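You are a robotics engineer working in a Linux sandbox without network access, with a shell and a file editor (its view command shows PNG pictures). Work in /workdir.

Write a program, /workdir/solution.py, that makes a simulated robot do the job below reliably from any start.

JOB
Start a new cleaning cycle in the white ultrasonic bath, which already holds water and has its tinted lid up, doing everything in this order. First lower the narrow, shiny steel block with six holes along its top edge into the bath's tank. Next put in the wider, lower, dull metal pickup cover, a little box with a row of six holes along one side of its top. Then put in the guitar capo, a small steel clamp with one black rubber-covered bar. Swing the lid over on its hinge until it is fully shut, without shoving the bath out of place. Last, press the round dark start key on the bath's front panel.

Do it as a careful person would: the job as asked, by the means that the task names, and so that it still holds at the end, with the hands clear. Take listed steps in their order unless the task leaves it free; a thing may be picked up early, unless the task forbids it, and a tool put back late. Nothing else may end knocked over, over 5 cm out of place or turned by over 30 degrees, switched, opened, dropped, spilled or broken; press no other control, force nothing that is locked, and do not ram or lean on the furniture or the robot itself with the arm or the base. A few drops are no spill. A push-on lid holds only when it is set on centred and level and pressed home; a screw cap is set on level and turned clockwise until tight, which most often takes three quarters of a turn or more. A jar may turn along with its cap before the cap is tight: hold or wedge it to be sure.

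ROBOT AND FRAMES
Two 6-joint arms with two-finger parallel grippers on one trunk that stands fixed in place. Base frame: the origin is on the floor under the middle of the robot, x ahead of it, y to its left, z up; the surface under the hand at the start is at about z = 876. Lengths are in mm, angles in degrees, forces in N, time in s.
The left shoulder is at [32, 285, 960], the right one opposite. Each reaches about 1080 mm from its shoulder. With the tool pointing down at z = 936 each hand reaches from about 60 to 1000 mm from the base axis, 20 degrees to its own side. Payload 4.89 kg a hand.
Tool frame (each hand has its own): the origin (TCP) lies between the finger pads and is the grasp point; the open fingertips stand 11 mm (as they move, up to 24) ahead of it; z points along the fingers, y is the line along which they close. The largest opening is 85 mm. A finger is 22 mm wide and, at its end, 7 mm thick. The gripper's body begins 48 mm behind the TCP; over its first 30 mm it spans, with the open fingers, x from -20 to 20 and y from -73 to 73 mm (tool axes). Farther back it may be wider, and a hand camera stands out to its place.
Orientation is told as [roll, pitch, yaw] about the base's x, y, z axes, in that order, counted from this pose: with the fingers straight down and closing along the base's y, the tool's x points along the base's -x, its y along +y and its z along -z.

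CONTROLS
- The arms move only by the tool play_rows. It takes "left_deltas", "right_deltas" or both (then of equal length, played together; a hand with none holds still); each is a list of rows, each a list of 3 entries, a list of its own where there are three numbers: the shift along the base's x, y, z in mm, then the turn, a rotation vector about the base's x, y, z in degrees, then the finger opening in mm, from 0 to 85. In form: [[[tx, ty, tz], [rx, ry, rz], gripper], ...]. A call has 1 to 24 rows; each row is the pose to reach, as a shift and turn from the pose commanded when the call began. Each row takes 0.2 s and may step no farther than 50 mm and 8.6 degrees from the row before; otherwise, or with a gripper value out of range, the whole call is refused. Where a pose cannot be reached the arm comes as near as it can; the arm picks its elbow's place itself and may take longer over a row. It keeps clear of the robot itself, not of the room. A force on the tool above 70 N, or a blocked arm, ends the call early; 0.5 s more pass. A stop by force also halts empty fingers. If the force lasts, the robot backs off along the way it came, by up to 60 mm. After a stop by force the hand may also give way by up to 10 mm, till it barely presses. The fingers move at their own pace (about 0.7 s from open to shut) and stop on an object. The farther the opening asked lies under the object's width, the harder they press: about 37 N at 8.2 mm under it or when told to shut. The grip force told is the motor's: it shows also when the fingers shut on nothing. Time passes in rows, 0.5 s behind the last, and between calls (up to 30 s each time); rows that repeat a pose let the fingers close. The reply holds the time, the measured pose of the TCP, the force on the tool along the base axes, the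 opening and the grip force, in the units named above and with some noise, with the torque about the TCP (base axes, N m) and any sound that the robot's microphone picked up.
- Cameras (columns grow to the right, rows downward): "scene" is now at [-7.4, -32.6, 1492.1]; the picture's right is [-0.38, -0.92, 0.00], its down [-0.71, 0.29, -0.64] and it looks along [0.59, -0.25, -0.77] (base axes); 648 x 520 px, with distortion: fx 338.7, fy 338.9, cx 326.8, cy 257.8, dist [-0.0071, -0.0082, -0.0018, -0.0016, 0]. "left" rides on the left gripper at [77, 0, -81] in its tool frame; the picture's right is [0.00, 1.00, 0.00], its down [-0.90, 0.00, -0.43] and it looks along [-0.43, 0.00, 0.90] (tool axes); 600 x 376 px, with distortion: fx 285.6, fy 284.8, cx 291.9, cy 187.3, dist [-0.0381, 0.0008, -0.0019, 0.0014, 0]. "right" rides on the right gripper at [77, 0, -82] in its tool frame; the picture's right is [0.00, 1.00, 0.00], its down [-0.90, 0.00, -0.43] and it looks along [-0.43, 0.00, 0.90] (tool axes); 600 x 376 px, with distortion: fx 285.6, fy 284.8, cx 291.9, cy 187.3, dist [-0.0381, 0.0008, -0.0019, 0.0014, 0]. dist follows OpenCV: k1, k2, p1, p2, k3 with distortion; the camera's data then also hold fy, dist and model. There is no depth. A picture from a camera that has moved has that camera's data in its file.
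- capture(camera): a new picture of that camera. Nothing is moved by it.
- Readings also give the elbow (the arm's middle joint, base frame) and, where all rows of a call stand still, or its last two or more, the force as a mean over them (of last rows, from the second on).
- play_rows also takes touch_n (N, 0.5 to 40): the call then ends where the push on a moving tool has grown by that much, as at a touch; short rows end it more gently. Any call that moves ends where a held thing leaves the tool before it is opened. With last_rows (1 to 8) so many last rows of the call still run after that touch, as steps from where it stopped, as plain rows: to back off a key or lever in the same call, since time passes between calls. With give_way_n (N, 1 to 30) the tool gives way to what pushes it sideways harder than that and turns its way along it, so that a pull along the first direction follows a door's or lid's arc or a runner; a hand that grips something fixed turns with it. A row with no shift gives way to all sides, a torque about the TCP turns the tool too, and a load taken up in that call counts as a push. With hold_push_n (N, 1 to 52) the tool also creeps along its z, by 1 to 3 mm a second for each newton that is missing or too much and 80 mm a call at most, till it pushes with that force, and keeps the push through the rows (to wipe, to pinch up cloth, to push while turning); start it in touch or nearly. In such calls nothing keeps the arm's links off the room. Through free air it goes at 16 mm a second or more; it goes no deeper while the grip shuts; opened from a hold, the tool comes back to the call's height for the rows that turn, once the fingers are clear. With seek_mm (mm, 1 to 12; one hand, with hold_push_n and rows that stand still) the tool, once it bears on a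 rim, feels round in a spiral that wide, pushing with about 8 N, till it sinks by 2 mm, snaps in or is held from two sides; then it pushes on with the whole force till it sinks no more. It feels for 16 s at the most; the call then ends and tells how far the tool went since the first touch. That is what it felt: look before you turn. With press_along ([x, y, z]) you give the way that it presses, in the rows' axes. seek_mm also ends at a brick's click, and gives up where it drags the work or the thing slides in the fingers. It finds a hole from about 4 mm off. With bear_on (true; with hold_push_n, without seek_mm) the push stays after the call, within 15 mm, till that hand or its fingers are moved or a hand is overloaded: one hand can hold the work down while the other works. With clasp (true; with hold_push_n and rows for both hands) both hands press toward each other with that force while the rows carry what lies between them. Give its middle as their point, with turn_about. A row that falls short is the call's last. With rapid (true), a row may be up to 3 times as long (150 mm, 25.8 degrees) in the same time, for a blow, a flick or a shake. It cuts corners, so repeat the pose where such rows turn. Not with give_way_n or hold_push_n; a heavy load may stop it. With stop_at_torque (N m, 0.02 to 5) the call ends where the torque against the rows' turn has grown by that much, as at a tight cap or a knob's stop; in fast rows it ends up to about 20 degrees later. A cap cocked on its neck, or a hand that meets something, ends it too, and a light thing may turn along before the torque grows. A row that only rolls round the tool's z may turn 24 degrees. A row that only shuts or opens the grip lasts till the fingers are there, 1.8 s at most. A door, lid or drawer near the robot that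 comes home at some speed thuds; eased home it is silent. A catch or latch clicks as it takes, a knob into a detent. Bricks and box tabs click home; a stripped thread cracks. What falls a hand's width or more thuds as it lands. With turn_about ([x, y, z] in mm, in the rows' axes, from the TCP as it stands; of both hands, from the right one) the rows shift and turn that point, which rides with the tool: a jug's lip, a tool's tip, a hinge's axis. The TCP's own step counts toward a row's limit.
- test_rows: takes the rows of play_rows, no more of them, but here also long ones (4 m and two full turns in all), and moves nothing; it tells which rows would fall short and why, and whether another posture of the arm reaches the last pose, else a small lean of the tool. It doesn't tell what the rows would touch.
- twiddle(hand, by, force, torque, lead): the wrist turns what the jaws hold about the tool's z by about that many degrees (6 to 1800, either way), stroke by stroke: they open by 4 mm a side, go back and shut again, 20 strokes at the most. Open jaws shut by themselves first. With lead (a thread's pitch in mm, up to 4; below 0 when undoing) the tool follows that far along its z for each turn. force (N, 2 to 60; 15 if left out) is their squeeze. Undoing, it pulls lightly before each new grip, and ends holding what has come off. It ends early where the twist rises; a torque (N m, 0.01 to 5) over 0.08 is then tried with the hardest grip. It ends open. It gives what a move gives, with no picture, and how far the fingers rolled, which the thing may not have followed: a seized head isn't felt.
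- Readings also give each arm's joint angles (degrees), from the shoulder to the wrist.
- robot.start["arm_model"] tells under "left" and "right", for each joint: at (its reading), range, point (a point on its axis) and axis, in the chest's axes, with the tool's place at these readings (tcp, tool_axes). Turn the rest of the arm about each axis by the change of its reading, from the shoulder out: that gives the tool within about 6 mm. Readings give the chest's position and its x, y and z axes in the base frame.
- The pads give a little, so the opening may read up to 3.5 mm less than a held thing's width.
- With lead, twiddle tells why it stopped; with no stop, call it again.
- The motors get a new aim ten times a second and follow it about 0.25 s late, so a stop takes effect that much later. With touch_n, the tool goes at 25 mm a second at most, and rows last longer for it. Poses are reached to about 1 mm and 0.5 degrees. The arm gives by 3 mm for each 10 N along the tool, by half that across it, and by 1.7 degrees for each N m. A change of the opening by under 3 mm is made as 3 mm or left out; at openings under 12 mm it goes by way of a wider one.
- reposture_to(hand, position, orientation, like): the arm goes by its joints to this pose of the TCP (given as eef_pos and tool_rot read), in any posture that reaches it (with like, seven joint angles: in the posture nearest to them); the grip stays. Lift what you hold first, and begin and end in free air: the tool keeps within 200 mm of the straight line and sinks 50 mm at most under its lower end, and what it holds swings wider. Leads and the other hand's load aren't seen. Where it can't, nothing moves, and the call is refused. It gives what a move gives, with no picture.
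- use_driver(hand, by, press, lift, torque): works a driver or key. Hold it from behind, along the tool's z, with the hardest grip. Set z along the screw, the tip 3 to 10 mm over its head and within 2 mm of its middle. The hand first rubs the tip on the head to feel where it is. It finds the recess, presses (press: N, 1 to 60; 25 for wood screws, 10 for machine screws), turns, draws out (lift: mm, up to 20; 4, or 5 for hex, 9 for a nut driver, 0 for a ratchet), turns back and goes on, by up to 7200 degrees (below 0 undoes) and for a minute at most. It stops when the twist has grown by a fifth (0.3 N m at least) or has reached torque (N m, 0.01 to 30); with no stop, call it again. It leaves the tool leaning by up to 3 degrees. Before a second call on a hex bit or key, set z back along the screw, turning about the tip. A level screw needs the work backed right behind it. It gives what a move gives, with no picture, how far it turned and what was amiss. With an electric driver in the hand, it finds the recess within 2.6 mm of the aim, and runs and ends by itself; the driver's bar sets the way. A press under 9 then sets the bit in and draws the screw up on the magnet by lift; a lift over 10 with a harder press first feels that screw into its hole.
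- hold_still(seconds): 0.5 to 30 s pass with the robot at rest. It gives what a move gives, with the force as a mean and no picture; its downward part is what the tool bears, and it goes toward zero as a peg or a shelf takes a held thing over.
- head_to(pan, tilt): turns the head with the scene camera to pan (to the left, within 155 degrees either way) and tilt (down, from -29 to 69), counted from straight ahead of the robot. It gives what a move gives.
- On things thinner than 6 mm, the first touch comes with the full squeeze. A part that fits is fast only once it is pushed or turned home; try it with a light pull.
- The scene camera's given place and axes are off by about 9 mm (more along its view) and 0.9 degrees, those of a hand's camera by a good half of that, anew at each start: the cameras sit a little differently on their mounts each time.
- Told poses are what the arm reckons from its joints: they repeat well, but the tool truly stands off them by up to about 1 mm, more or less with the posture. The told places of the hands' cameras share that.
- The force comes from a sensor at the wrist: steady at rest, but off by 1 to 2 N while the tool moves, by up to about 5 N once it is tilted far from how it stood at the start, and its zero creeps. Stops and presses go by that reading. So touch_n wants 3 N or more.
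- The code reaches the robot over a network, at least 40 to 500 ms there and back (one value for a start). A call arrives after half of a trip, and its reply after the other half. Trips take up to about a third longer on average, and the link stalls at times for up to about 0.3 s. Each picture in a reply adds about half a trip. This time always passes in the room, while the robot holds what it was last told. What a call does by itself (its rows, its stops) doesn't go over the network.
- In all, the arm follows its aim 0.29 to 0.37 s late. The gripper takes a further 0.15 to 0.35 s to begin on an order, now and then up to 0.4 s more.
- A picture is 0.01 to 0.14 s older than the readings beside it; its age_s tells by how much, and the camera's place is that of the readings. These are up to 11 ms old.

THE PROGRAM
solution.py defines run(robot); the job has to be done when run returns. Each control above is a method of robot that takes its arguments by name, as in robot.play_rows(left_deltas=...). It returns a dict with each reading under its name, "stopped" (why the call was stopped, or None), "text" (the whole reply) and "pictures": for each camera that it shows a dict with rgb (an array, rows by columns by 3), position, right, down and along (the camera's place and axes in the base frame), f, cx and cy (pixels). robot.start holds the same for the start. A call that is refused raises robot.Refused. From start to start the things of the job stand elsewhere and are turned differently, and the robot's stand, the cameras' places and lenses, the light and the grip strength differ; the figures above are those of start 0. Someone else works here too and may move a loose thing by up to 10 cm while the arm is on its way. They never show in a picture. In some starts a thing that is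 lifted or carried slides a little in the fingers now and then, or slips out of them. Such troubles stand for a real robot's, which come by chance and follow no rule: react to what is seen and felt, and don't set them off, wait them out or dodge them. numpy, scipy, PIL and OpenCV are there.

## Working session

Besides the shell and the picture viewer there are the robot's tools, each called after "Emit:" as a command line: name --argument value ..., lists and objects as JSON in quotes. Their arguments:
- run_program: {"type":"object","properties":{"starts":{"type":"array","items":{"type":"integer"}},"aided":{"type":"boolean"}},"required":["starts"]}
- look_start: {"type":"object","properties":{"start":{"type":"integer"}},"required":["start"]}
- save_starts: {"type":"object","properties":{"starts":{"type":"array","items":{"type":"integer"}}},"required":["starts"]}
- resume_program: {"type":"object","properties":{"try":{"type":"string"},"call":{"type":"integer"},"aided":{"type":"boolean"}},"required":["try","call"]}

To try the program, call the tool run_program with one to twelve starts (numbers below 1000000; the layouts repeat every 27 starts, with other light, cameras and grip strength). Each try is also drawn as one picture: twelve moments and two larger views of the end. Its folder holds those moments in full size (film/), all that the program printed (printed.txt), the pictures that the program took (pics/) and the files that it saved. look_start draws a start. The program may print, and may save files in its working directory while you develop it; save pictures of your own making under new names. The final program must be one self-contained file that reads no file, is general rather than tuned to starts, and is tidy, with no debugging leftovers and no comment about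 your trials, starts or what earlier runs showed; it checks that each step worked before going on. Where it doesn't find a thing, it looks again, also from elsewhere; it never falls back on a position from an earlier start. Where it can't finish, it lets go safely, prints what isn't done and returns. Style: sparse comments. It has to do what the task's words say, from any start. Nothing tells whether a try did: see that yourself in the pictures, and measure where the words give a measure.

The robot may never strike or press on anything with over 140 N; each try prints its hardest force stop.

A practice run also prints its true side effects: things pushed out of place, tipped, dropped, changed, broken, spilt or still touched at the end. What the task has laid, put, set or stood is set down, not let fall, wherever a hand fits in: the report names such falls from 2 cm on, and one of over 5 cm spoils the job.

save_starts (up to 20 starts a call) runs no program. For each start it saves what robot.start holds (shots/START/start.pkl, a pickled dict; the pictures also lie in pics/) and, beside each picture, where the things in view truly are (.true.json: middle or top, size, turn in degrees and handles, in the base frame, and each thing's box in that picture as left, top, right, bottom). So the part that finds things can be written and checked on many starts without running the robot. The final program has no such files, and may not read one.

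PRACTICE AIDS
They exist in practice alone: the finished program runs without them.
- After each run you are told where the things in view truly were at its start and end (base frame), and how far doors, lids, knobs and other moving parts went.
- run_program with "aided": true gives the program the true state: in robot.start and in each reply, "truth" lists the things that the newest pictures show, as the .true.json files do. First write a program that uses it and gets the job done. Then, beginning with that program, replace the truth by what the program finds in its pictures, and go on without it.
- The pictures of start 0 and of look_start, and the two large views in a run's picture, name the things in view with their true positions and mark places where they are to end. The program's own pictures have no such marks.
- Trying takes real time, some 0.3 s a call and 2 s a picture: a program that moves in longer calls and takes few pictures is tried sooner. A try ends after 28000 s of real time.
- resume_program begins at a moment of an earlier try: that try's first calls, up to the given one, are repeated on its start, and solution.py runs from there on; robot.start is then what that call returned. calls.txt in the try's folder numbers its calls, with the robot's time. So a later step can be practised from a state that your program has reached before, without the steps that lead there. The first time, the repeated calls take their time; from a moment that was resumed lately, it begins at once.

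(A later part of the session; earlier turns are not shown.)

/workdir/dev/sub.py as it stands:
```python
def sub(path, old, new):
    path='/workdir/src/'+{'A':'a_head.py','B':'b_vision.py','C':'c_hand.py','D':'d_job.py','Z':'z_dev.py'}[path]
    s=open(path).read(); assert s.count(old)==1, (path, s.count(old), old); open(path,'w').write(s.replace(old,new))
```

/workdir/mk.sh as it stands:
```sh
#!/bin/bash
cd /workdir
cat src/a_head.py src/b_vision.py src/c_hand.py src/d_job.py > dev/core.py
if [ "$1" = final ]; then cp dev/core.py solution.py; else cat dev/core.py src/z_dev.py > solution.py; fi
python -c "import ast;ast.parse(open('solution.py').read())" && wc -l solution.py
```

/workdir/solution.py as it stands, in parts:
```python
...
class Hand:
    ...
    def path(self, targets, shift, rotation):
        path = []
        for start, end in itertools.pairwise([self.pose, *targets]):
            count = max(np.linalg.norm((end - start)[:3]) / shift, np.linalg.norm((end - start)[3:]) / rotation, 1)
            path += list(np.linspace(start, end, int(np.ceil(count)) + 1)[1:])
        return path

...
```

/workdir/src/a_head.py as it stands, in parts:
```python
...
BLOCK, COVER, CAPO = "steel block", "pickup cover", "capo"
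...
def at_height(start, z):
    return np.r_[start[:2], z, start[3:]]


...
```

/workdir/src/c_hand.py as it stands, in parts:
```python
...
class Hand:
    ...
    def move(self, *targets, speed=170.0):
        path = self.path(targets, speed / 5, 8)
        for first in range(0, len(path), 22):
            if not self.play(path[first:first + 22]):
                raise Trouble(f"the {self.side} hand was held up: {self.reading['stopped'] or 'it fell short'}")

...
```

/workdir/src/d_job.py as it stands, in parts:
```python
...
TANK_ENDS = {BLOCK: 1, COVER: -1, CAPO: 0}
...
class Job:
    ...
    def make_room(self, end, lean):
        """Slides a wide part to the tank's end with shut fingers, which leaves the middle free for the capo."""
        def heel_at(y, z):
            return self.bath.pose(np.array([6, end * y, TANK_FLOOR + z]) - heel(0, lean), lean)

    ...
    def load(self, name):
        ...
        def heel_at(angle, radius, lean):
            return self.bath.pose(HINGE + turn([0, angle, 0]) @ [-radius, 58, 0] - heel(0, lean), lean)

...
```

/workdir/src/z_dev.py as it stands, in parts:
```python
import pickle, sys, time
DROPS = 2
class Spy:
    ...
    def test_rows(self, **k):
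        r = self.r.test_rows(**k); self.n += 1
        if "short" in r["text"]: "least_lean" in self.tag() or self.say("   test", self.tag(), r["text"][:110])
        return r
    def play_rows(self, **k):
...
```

```bash
cd /workdir; cp solution.py dev/solution_020.py; ls runs/020_start200 runs/020_start200/pics | tail -12; tail -42 runs/020_start200/calls.txt | cut -c1-200 | head -30
cat > dev/tanks.py <<'E'
import sys,glob,cv2,numpy as np,os
ims=[]
for run in sorted(sum([glob.glob('/workdir/runs/'+a) for a in sys.argv[1:]],[])):
    P=sorted(glob.glob(run+'/pics/*left*.png'))
    im=cv2.imread(P[-3])[20:170,170:430][::-1,::-1]; im=cv2.resize(im,None,fx=1.7,fy=1.7,interpolation=cv2.INTER_CUBIC)
    im=np.clip(im*(200/np.percentile(im,97)),0,255).astype(np.uint8)
    cv2.putText(im,os.path.basename(run),(5,15),0,.5,(0,255,255),1); ims.append(im)
while len(ims)%4: ims.append(0*ims[0])
cv2.imwrite('/tmp/a.jpg',np.vstack([np.hstack(ims[i:i+4]) for i in range(0,len(ims),4)]),[1,90])
E
python dev/tanks.py '020*'
```

```text
225_left.json
225_left.png
227_left.json
227_left.png
229_left.json
229_left.png
232_left.json
232_left.png
244_left.json
244_left.png
248_left.json
248_left.png
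189 318.9 s capture
190 320.5 s play_rows
191 320.7 s capture
192 324.2 s play_rows
193 324.4 s capture
194 326.6 s play_rows
195 328.4 s play_rows
196 328.7 s capture
197 329.1 s test_rows
198 329.4 s test_rows
199 329.7 s test_rows
200 332.1 s play_rows
201 335.6 s play_rows
202 340.8 s play_rows
203 342.6 s play_rows
204 346.7 s play_rows
205 348.1 s play_rows
206 349.7 s play_rows
207 349.9 s capture
208 353.0 s play_rows
209 355.5 s play_rows
210 355.7 s capture
211 358.2 s play_rows
212 361.0 s play_rows
213 362.4 s play_rows
214 365.0 s play_rows
215 366.5 s play_rows
216 367.9 s play_rows
217 369.4 s play_rows
218 370.8 s play_rows
```

View /tmp/a.jpg

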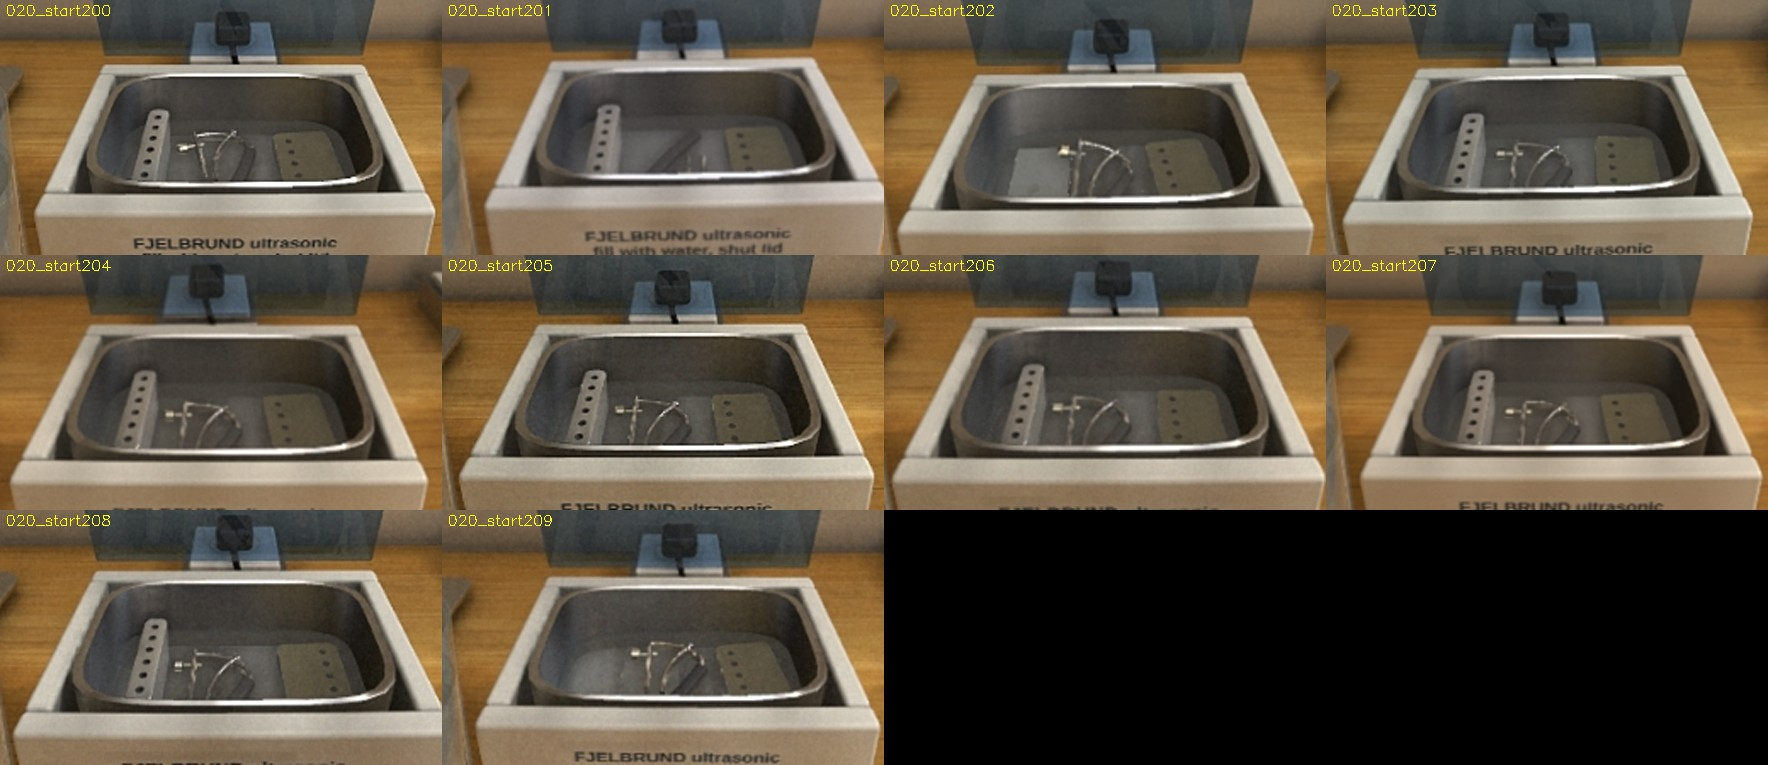

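```bash
cd /workdir; sed -i 's/^DROPS = 2/DROPS = 0/' src/z_dev.py; ./mk.sh; python - <<'E'
import glob,cv2,json,numpy as np
ims=[]
for run in ('020_start209','020_start202'):
  row=[]
  for p in sorted(glob.glob(f'/workdir/runs/{run}/pics/*left*.png')):
    j=json.load(open(p[:-3]+'json'))
    if abs(j['along'][2]+0.94)<0.02 and j['along'][0]>0.25 and j['position'][0]>680:
        im=cv2.imread(p)[20:170,170:430][::-1,::-1]; im=cv2.resize(im,None,fx=1.7,fy=1.7,interpolation=cv2.INTER_CUBIC)
        row.append(np.clip(im*(230/np.percentile(im,97)),0,255).astype(np.uint8))
  ims.append(np.hstack(row[:4]))
cv2.imwrite('/tmp/a.jpg',np.vstack(ims),[1,92])
E
```

```text
1243 solution.pyTraceback (most recent call last):
  File "<stdin>", line 10, in <module>
    return _nx.concatenate(arrs, 1, dtype=dtype, casting=casting)
           ~~~~~~~~~~~~~~~^^^^^^^^^^^^^^^^^^^^^^^^^^^^^^^^^^^^^^^
ValueError: need at least one array to concatenate
```

View /tmp/a.jpg

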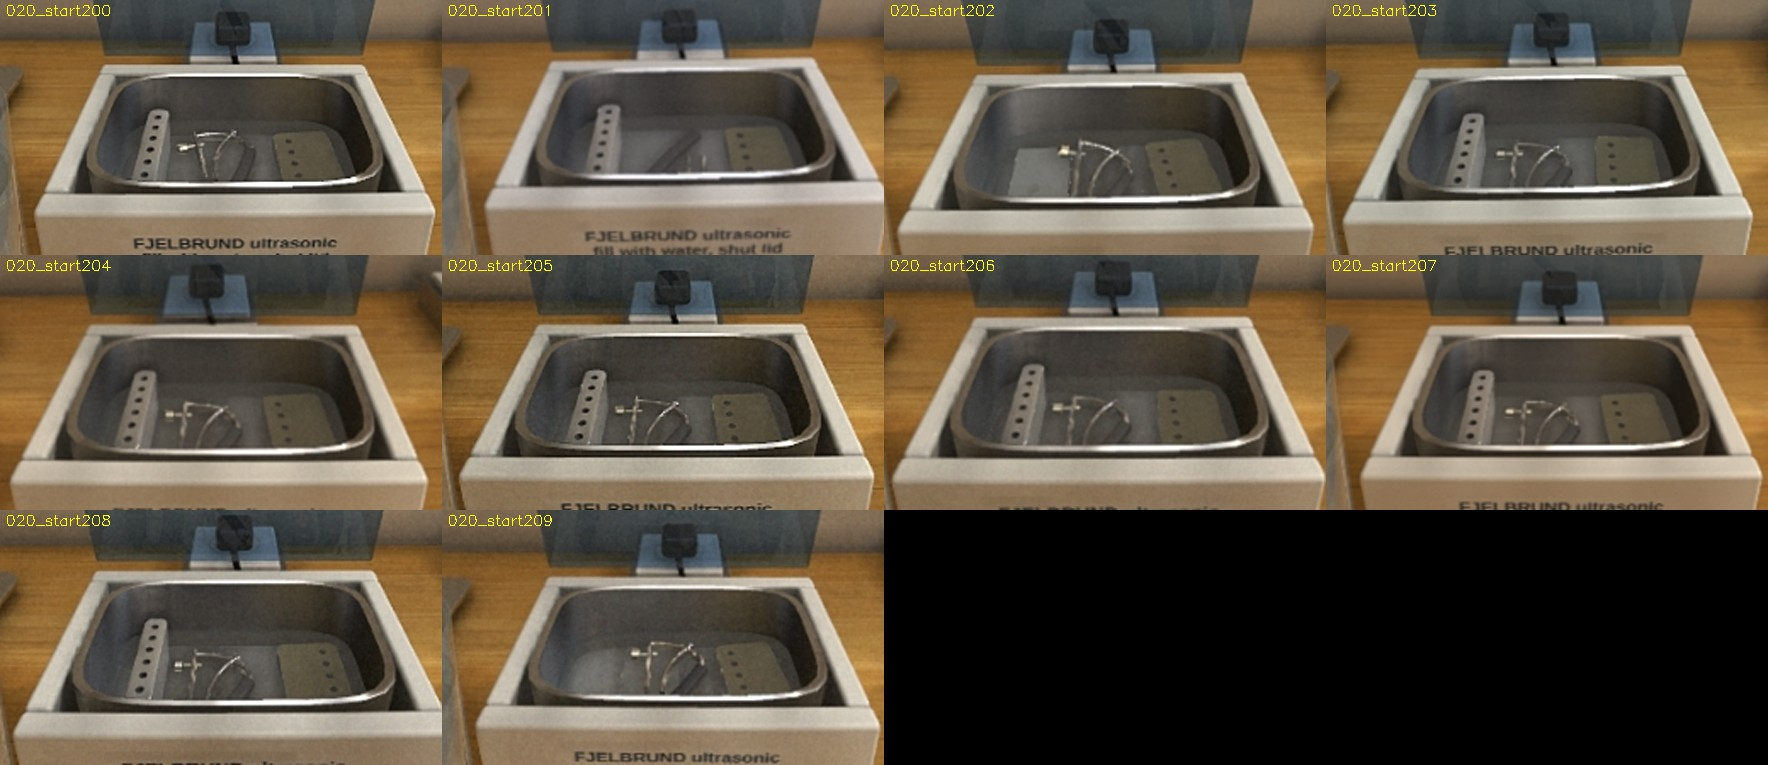

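Emit:
run_program --starts '[200]' --aided true

```text
start 200: the program ran to its end; ended at 376 s after 222 calls; force stops 0; side effects: none; picture: runs/021_start200/film.png
truly, at the start (base frame, mm): tremolo block middle [427.0, -255.0, 894.0], turned -78.0 degrees; ultrasonic bath middle [960.0, 40.0, 929.0], turned -90.0 degrees; pickup cover middle [345.0, 144.0, 885.0], turned -6.0 degrees; capo middle [517.0, -772.0, 885.0], turned 103.0 degrees; bath lid middle [1012.0, 40.0, 1052.0], turned to 75.0 degrees (shut 0.0, open 100.0); start key middle [892.0, -10.0, 902.0], slid to -0.0 (shut 0.0, open 2.0)
truly, at the end (base frame, mm): tremolo block middle [965.0, 92.0, 943.0], turned -1.0 degrees; ultrasonic bath middle [960.0, 40.0, 929.0], turned -90.0 degrees; bath lid middle [958.0, 40.0, 986.0], turned to -0.0 degrees (shut 0.0, open 100.0); start key middle [892.0, -10.0, 902.0], slid to -0.0 (shut 0.0, open 2.0); felt rubbing block middle [570.0, -660.0, 891.0], turned -10.0 degrees
truly, parts that move: bath lid turns from 0 (shut) to 100 (open) degrees: 75 at the start, -0 to 75 on the way, -0 at the end; start key slides from 0 (shut) to 2 (open) mm: -0 at the start, -0 to 1.5 on the way, -0 at the end; fourth tuning key turns from 0 (shut) to 360 (open) degrees: -0 at the start, -0 to -0 on the way, -0 at the end; fifth tuning key turns from 0 (shut) to 360 (open) degrees: -0 at the start, -0 to -0 on the way, -0 at the end; sixth tuning key turns from 0 (shut) to 360 (open) degrees: -0 at the start, -0 to -0 on the way, -0 at the end; third tuning key turns from 0 (shut) to 360 (open) degrees: 0 at the start, 0 to 0 on the way, 0 at the end; second tuning key turns from 0 (shut) to 360 (open) degrees: 0 at the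 start, 0 to 0 on the way, 0 at the end; first tuning key turns from 0 (shut) to 360 (open) degrees: 0 at the start, 0 to 0 on the way, 0 at the end
Done.
```

```bash
cd /workdir; sed -n '172,190p' runs/020_start200/calls.txt | tr '\n' ';'; echo; grep -E "lower<|^#[0-9]+ [0-9.]+ load|least_lean|overview<tank" runs/021_start200/trace.txt | tail -12 | cut -c1-150; cat $(ls runs/020_start209/pics/*left.json | tail -3 | head -1) | head -c 600
```

```text
172 291.2 s play_rows;173 293.0 s play_rows;174 294.6 s play_rows;175 298.5 s play_rows;176 298.7 s capture;177 301.4 s play_rows;178 304.1 s play_rows;179 305.9 s play_rows;180 308.3 s play_rows;181 310.2 s play_rows;182 311.6 s play_rows;183 314.4 s play_rows;184 314.7 s test_rows;185 314.9 s test_rows;186 316.9 s play_rows;187 317.1 s capture;188 318.7 s play_rows;189 318.9 s capture;190 320.5 s play_rows;
#102 pic 25 overview<tank_filled
    least_lean 29
#178 293.8 lower<load l [819.0, 42.9, 1022.0] [0.0, -29.2, 0.1] F [-1.1, -1.3, -1.4] w 39.6 24.1 
#179 pic 43 lower<load
#180 296.8 lower<load l [963.3, 46.7, 996.9] [0.0, -29.3, 0.1] F [-0.5, -1.8, -1.1] w 39.6 23.3 
#181 299.4 lower<load l [964.4, 47.7, 959.5] [0.2, -28.7, 0.0] F [-0.8, -1.5, -0.7] w 39.6 24.1 
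#182 301.7 lower<load l [963.3, 47.4, 952.2] [0.2, -28.8, 0.0] F [-1.0, -1.9, -0.3] w 39.6 24.3 stopped in row 8 (left hand): the force on the tool ch
#183 303.3 lower<load l [963.2, 47.7, 952.3] [0.0, -29.2, -0.4] F [-0.7, -0.6, 0.0] w 44.4 0.0 
#184 305.4 load l [962.9, 47.2, 1017.7] [0.0, -29.2, -0.4] F [-0.9, -1.9, -0.6] w 44.4 0.1 
#185 307.6 overview<tank_filled l [840.2, 41.2, 1156.4] [-0.1, -44.8, 0.2] F [-0.8, -2.6, -1.3] w 84.7 0.0 
#186 pic 44 overview<tank_filled
    least_lean 48
{"position": [675.8, 136.3, 1157.5], "right": [-0.0048, 1.0, -0.003], "down": [0.3339, 0.0045, 0.9426], "along": [0.9426, 0.0035, -0.3339], "f": 285.6, "cx": 291.9, "cy": 187.3, "fy": 284.8, "dist": [-0.0381, 0.0008, -0.0019, 0.0014, 0], "model": "radial", "age_s": 0.097}
```

```bash
cd /workdir; cat > solution.py <<'E'
def run(robot):
    print("\n".join(l[:400] for l in robot.start["text"].split("\n") if not l.startswith(("right", "chest", "head"))))
E
python - <<'E'
import glob,cv2,json,numpy as np
ims=[]
for run in ('020_start209','020_start202'):
  row=[]
  for p in sorted(glob.glob(f'/workdir/runs/{run}/pics/*left*.png')):
    j=json.load(open(p[:-3]+'json'))
    if abs(j['along'][0]-0.94)<0.01 and j['position'][0]>660:
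        im=cv2.imread(p)[20:170,170:430][::-1,::-1]; im=cv2.resize(im,None,fx=1.7,fy=1.7,interpolation=cv2.INTER_CUBIC)
        row.append(np.clip(im*(250/np.percentile(im,97)),0,255).astype(np.uint8))
  ims.append(np.hstack(row[:4]))
cv2.imwrite('/tmp/b.jpg',np.vstack(ims),[1,92])
E
```

```text
(no output)
```

View /tmp/b.jpg

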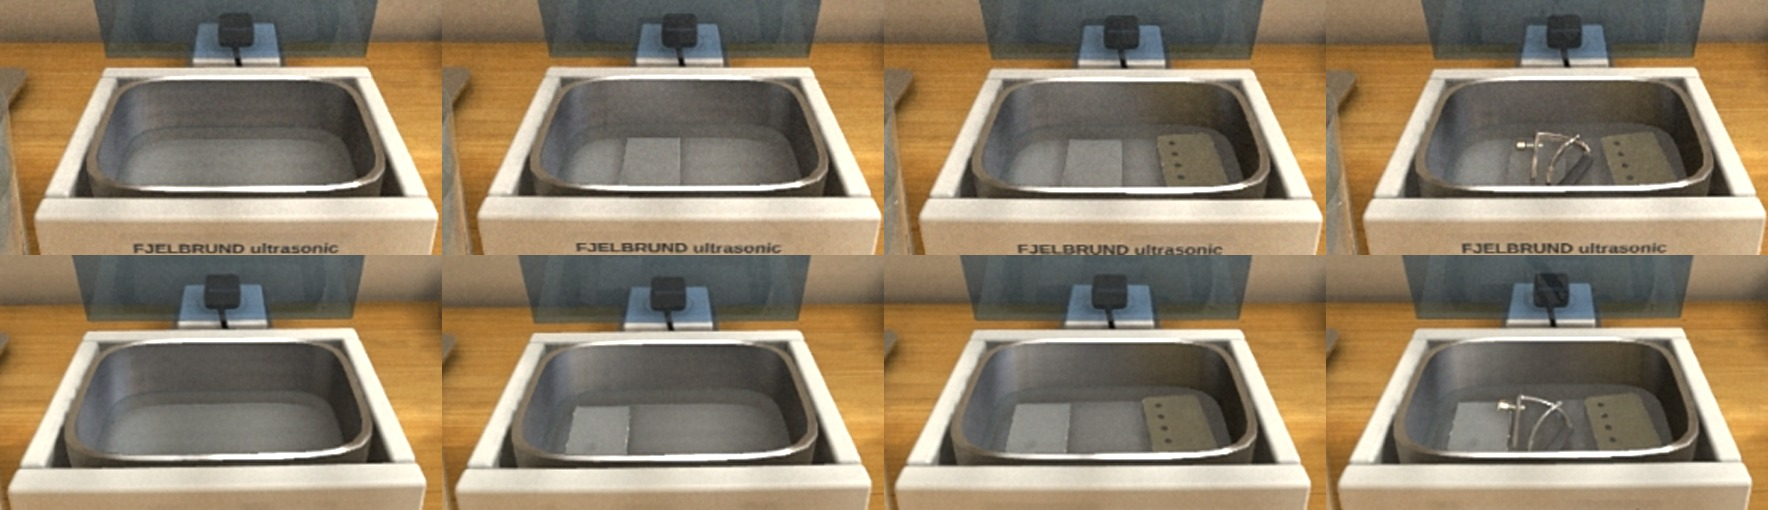

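Emit:
resume_program --try "020_start200" --call 181

```text
start 200: the program ran to its end; ended at 310 s after 0 calls; force stops 0; side effects: none; picture: runs/022_start200/film.png
truly, at the start (base frame, mm): tremolo block middle [427.0, -255.0, 894.0], turned -78.0 degrees; ultrasonic bath middle [960.0, 40.0, 929.0], turned -90.0 degrees; pickup cover middle [345.0, 144.0, 885.0], turned -6.0 degrees; capo middle [517.0, -772.0, 885.0], turned 103.0 degrees; bath lid middle [1012.0, 40.0, 1052.0], turned to 75.0 degrees (shut 0.0, open 100.0); start key middle [892.0, -10.0, 902.0], slid to -0.0 (shut 0.0, open 2.0)
truly, at the end (base frame, mm): tremolo block middle [964.0, 91.0, 943.0], turned 0.0 degrees; ultrasonic bath middle [960.0, 40.0, 929.0], turned -90.0 degrees; pickup cover middle [962.0, -8.0, 934.0], turned 5.0 degrees; bath lid middle [1012.0, 40.0, 1052.0], turned to 74.5 degrees (shut 0.0, open 100.0); start key middle [892.0, -10.0, 902.0], slid to -0.0 (shut 0.0, open 2.0); water jug middle [902.0, 221.0, 941.0], turned -30.0 degrees; hide glue cup middle [880.0, -130.0, 913.0], turned -90.0 degrees; kitchen scale tare button middle [974.0, 285.0, 895.0], slid to -0.0 (shut 0.0, open 2.0); fret middle [730.0, 200.0, 900.0], slid to 0.0 (shut 0.0, open 2.0); fretting test block middle [730.0, 200.0, 888.0], turned -90.0 degrees; third tuning key middle [683.0, 20.0, 886.0], turned to 0.0 degrees (shut 0.0, open 360.0); second tuning key middle [683.0, -16.0, 886.0], turned to 0.0 degrees (shut 0.0, open 360.0); control plate middle [710.0, -100.0, 877.0], turned -86.0 degrees; first tuning key middle [683.0, -52.0, 886.0], turned to 0.0 degrees (shut 0.0, open 360.0); glue pot middle [970.0, -260.0, 918.0], turned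 -90.0 degrees; stirring stick middle [845.0, -231.0, 880.0], turned -98.0 degrees
truly, parts that move: bath lid turns from 0 (shut) to 100 (open) degrees: 75 at the start, 74.5 to 75 on the way, 74.5 at the end; start key slides from 0 (shut) to 2 (open) mm: -0 at the start, -0 to -0 on the way, -0 at the end; fourth tuning key turns from 0 (shut) to 360 (open) degrees: -0 at the start, -0 to -0 on the way, -0 at the end; fifth tuning key turns from 0 (shut) to 360 (open) degrees: -0 at the start, -0 to -0 on the way, -0 at the end; sixth tuning key turns from 0 (shut) to 360 (open) degrees: -0 at the start, -0 to -0 on the way, -0 at the end; third tuning key turns from 0 (shut) to 360 (open) degrees: 0 at the start, 0 to 0 on the way, 0 at the end; second tuning key turns from 0 (shut) to 360 (open) degrees: 0 at the start, 0 to 0 on the way, 0 at the end; first tuning key turns from 0 (shut) to 360 (open) degrees: 0 at the start, 0 to 0 on the way, 0 at the end
t: 310.2
left_eef_pos: [962.7, 47.1, 1010.8]
left_tool_rot: [-0.1, -29.2, 0.3]
left_wrist_force: [-0.8, -1.9, -0.9]
left_ft_torque: [0.27, -0.19, 0.14]
left_grip_width: 43.9
left_grasp_force: 0.1
left_joint angles: [16.6, 63.0, 0.0, 23.7, 114.9, 98.1, 14.8]
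left_elbow: [421.0, 305.0, 1153.1]
left joints allow a turn about the tool's z of: [190.0, -160.0]
```

```bash
cd /workdir; cat > solution.py <<'E'
def run(robot):
    r=robot.hold_still(seconds=0.5); print(r["left_eef_pos"], r["left_joint angles"])
    print(robot.test_rows(left_deltas=[[[0,0,8],[0,0,0],44]])["text"][:300])
    r=robot.play_rows(left_deltas=[[[0,0,8],[0,0,0],44]]*2); print(r["left_eef_pos"], r["left_joint angles"])
    print(robot.start["arm_model"]["left"]["joints"][3] if "joints" in robot.start.get("arm_model",{}).get("left",{}) else "")
E
```

```text
(no output)
```

Emit:
resume_program --try "020_start200" --call 181

```text
start 200: the program ran to its end; ended at 313 s after 3 calls; force stops 0; side effects: none; picture: runs/023_start200/film.png
truly, at the start (base frame, mm): tremolo block middle [427.0, -255.0, 894.0], turned -78.0 degrees; ultrasonic bath middle [960.0, 40.0, 929.0], turned -90.0 degrees; pickup cover middle [345.0, 144.0, 885.0], turned -6.0 degrees; capo middle [517.0, -772.0, 885.0], turned 103.0 degrees; bath lid middle [1012.0, 40.0, 1052.0], turned to 75.0 degrees (shut 0.0, open 100.0); start key middle [892.0, -10.0, 902.0], slid to -0.0 (shut 0.0, open 2.0)
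truly, at the end (base frame, mm): tremolo block middle [964.0, 91.0, 943.0], turned 0.0 degrees; ultrasonic bath middle [960.0, 40.0, 929.0], turned -90.0 degrees; bath lid middle [1012.0, 40.0, 1052.0], turned to 74.5 degrees (shut 0.0, open 100.0); start key middle [892.0, -10.0, 902.0], slid to -0.0 (shut 0.0, open 2.0); water jug middle [902.0, 221.0, 941.0], turned -30.0 degrees; ultrasonic bath plug middle [1170.0, 40.0, 928.0], turned -90.0 degrees; hide glue cup middle [880.0, -130.0, 913.0], turned -90.0 degrees; kitchen scale tare button middle [974.0, 285.0, 895.0], slid to -0.0 (shut 0.0, open 2.0); fret middle [730.0, 200.0, 900.0], slid to 0.0 (shut 0.0, open 2.0); fretting test block middle [730.0, 200.0, 888.0], turned -90.0 degrees; third tuning key middle [683.0, 20.0, 886.0], turned to 0.0 degrees (shut 0.0, open 360.0); second tuning key middle [683.0, -16.0, 886.0], turned to 0.0 degrees (shut 0.0, open 360.0); control plate middle [710.0, -100.0, 877.0], turned -86.0 degrees; first tuning key middle [683.0, -52.0, 886.0], turned to 0.0 degrees (shut 0.0, open 360.0); glue pot middle [970.0, -260.0, 918.0], turned -90.0 degrees; stirring stick middle [845.0, -231.0, 880.0], turned -98.0 degrees
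truly, parts that move: bath lid turns from 0 (shut) to 100 (open) degrees: 75 at the start, 74.5 to 75 on the way, 74.5 at the end; start key slides from 0 (shut) to 2 (open) mm: -0 at the start, -0 to -0 on the way, -0 at the end; kitchen scale tare button slides from 0 (shut) to 2 (open) mm: -0 at the start, -0 to -0 on the way, -0 at the end; fret slides from 0 (shut) to 2 (open) mm: 0 at the start, 0 to 0 on the way, 0 at the end; third tuning key turns from 0 (shut) to 360 (open) degrees: 0 at the start, 0 to 0 on the way, 0 at the end; second tuning key turns from 0 (shut) to 360 (open) degrees: 0 at the start, 0 to 0 on the way, 0 at the end; first tuning key turns from 0 (shut) to 360 (open) degrees: 0 at the start, 0 to 0 on the way, 0 at the end
[962.7, 47.1, 1011.0] [16.6, 63.0, 0.0, 23.8, 115.0, 98.1, 14.8]
every row is in reach
[962.8, 47.3, 1019.5] [16.6, 63.3, 0.0, 22.0, 113.5, 98.1, 14.8]
```

```bash
cd /workdir; cat > solution.py <<'E'
def run(robot):
    print("\n".join(l[:400] for l in robot.start["text"].split("\n") if not l.startswith(("right", "chest", "head"))))
E
```

```text
(no output)
```

Emit:
resume_program --try "020_start200" --call 179

```text
start 200: the program ran to its end; ended at 306 s after 0 calls; force stops 0; side effects: capo jaw is still touched; picture: runs/024_start200/film.png
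truly, at the start (base frame, mm): tremolo block middle [427.0, -255.0, 894.0], turned -78.0 degrees; ultrasonic bath middle [960.0, 40.0, 929.0], turned -90.0 degrees; pickup cover middle [345.0, 144.0, 885.0], turned -6.0 degrees; capo middle [517.0, -772.0, 885.0], turned 103.0 degrees; bath lid middle [1012.0, 40.0, 1052.0], turned to 75.0 degrees (shut 0.0, open 100.0); start key middle [892.0, -10.0, 902.0], slid to -0.0 (shut 0.0, open 2.0)
truly, at the end (base frame, mm): tremolo block middle [964.0, 91.0, 943.0], turned 0.0 degrees; ultrasonic bath middle [960.0, 40.0, 929.0], turned -90.0 degrees; pickup cover middle [962.0, -8.0, 934.0], turned 5.0 degrees; bath lid middle [1012.0, 40.0, 1052.0], turned to 74.6 degrees (shut 0.0, open 100.0); start key middle [892.0, -10.0, 902.0], slid to -0.0 (shut 0.0, open 2.0); water jug middle [902.0, 221.0, 941.0], turned -30.0 degrees; hide glue cup middle [880.0, -130.0, 913.0], turned -90.0 degrees; fret middle [730.0, 200.0, 900.0], slid to 0.0 (shut 0.0, open 2.0); fretting test block middle [730.0, 200.0, 888.0], turned -90.0 degrees; third tuning key middle [683.0, 20.0, 886.0], turned to 0.0 degrees (shut 0.0, open 360.0); second tuning key middle [683.0, -16.0, 886.0], turned to 0.0 degrees (shut 0.0, open 360.0); control plate middle [710.0, -100.0, 877.0], turned -86.0 degrees; first tuning key middle [683.0, -52.0, 886.0], turned to 0.0 degrees (shut 0.0, open 360.0); glue pot middle [970.0, -260.0, 918.0], turned -90.0 degrees; stirring stick middle [845.0, -231.0, 880.0], turned -98.0 degrees; kitchen scale middle [1060.0, 340.0, 885.0], turned -90.0 degrees
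truly, parts that move: bath lid turns from 0 (shut) to 100 (open) degrees: 75 at the start, 74.6 to 75 on the way, 74.6 at the end; start key slides from 0 (shut) to 2 (open) mm: -0 at the start, -0 to -0 on the way, -0 at the end; fourth tuning key turns from 0 (shut) to 360 (open) degrees: -0 at the start, -0 to -0 on the way, -0 at the end; fifth tuning key turns from 0 (shut) to 360 (open) degrees: -0 at the start, -0 to -0 on the way, -0 at the end; sixth tuning key turns from 0 (shut) to 360 (open) degrees: -0 at the start, -0 to -0 on the way, -0 at the end; third tuning key turns from 0 (shut) to 360 (open) degrees: 0 at the start, 0 to 0 on the way, 0 at the end; second tuning key turns from 0 (shut) to 360 (open) degrees: 0 at the start, 0 to 0 on the way, 0 at the end; first tuning key turns from 0 (shut) to 360 (open) degrees: 0 at the start, 0 to 0 on the way, 0 at the end
t: 305.9
left_eef_pos: [962.2, 47.7, 961.8]
left_tool_rot: [-0.3, -29.3, 0.3]
left_wrist_force: [0.5, -0.7, 5.2]
left_ft_torque: [0.24, 0.1, 0.08]
left_grip_width: 21.6
left_grasp_force: 5.1
left_joint angles: [16.5, 62.9, 0.0, 31.3, 122.5, 97.9, 14.7]
left_elbow: [421.0, 306.0, 1154.1]
left joints allow a turn about the tool's z of: [190.0, -160.0]
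stopped in row 5 (left hand): the force on the tool changed by as much as was asked; the commanded pose now lies on the row's line, as far along as the tool got
```

Emit:
resume_program --try "020_start200" --call 180

```text
start 200: the program ran to its end; ended at 308 s after 0 calls; force stops 0; side effects: pickup cover is still touched; picture: runs/025_start200/film.png
truly, at the start (base frame, mm): tremolo block middle [427.0, -255.0, 894.0], turned -78.0 degrees; ultrasonic bath middle [960.0, 40.0, 929.0], turned -90.0 degrees; pickup cover middle [345.0, 144.0, 885.0], turned -6.0 degrees; capo middle [517.0, -772.0, 885.0], turned 103.0 degrees; bath lid middle [1012.0, 40.0, 1052.0], turned to 75.0 degrees (shut 0.0, open 100.0); start key middle [892.0, -10.0, 902.0], slid to -0.0 (shut 0.0, open 2.0)
truly, at the end (base frame, mm): ultrasonic bath middle [960.0, 40.0, 929.0], turned -90.0 degrees; bath lid middle [1012.0, 40.0, 1052.0], turned to 74.6 degrees (shut 0.0, open 100.0); start key middle [892.0, -10.0, 902.0], slid to -0.0 (shut 0.0, open 2.0); water jug middle [902.0, 221.0, 941.0], turned -30.0 degrees; hide glue cup middle [880.0, -130.0, 913.0], turned -90.0 degrees; kitchen scale tare button middle [974.0, 285.0, 895.0], slid to -0.0 (shut 0.0, open 2.0); fret middle [730.0, 200.0, 900.0], slid to 0.0 (shut 0.0, open 2.0); fretting test block middle [730.0, 200.0, 888.0], turned -90.0 degrees; third tuning key middle [683.0, 20.0, 886.0], turned to 0.0 degrees (shut 0.0, open 360.0); second tuning key middle [683.0, -16.0, 886.0], turned to 0.0 degrees (shut 0.0, open 360.0); control plate middle [710.0, -100.0, 877.0], turned -86.0 degrees; first tuning key middle [683.0, -52.0, 886.0], turned to 0.0 degrees (shut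 0.0, open 360.0); glue pot middle [970.0, -260.0, 918.0], turned -90.0 degrees; stirring stick middle [845.0, -231.0, 880.0], turned -98.0 degrees; kitchen scale middle [1060.0, 340.0, 885.0], turned -90.0 degrees; glue pot switch middle [897.0, -288.0, 897.0], turned to -14.0 degrees (shut -14.0, open 14.0)
truly, parts that move: bath lid turns from 0 (shut) to 100 (open) degrees: 75 at the start, 74.6 to 75 on the way, 74.6 at the end; start key slides from 0 (shut) to 2 (open) mm: -0 at the start, -0 to -0 on the way, -0 at the end; kitchen scale tare button slides from 0 (shut) to 2 (open) mm: -0 at the start, -0 to -0 on the way, -0 at the end; fret slides from 0 (shut) to 2 (open) mm: 0 at the start, 0 to 0 on the way, 0 at the end; third tuning key turns from 0 (shut) to 360 (open) degrees: 0 at the start, 0 to 0 on the way, 0 at the end; second tuning key turns from 0 (shut) to 360 (open) degrees: 0 at the start, 0 to 0 on the way, 0 at the end; first tuning key turns from 0 (shut) to 360 (open) degrees: 0 at the start, 0 to 0 on the way, 0 at the end; glue pot switch turns from -14 (shut) to 14 (open) degrees: -14 at the start, -14 to -14 on the way, -14 at the end
t: 307.9
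left_eef_pos: [963.1, 47.5, 952.4]
left_tool_rot: [-0.1, -28.9, 0.2]
left_wrist_force: [-0.6, -1.4, -0.4]
left_mean force: [-0.83, -1.27, -0.07]
left_ft_torque: [0.23, -0.15, 0.12]
left_grip_width: 44.4
left_grasp_force: 0.1
left_joint angles: [16.5, 63.5, 0.0, 31.1, 122.5, 97.9, 14.7]
left_elbow: [423.0, 305.0, 1149.1]
left joints allow a turn about the tool's z of: [190.0, -160.0]
```

```bash
cd /workdir/dev; cat > ed.py <<'E'
from sub import sub
sub('D','''    def make_room(self, end, lean):''','''    def make_room(self, name, lean):''')
sub('D','''        hand = self.main
        hand.move(at_height(hand.pose, heel_at(0, 28)[2]), speed=40)''','''        hand, end = self.main, TANK_ENDS[name]
        hand.move(at_height(hand.pose, heel_at(0, 28)[2]), speed=40)''')
sub('D','''speed=20, touch=3.5)''','''speed=20, touch=5 if name == BLOCK else 3.5)''')
sub('D','''self.make_room(end, lean)''','''self.make_room(name, lean)''')
E
python ed.py; cd ..; ./mk.sh
```

```text
1243 solution.py
```

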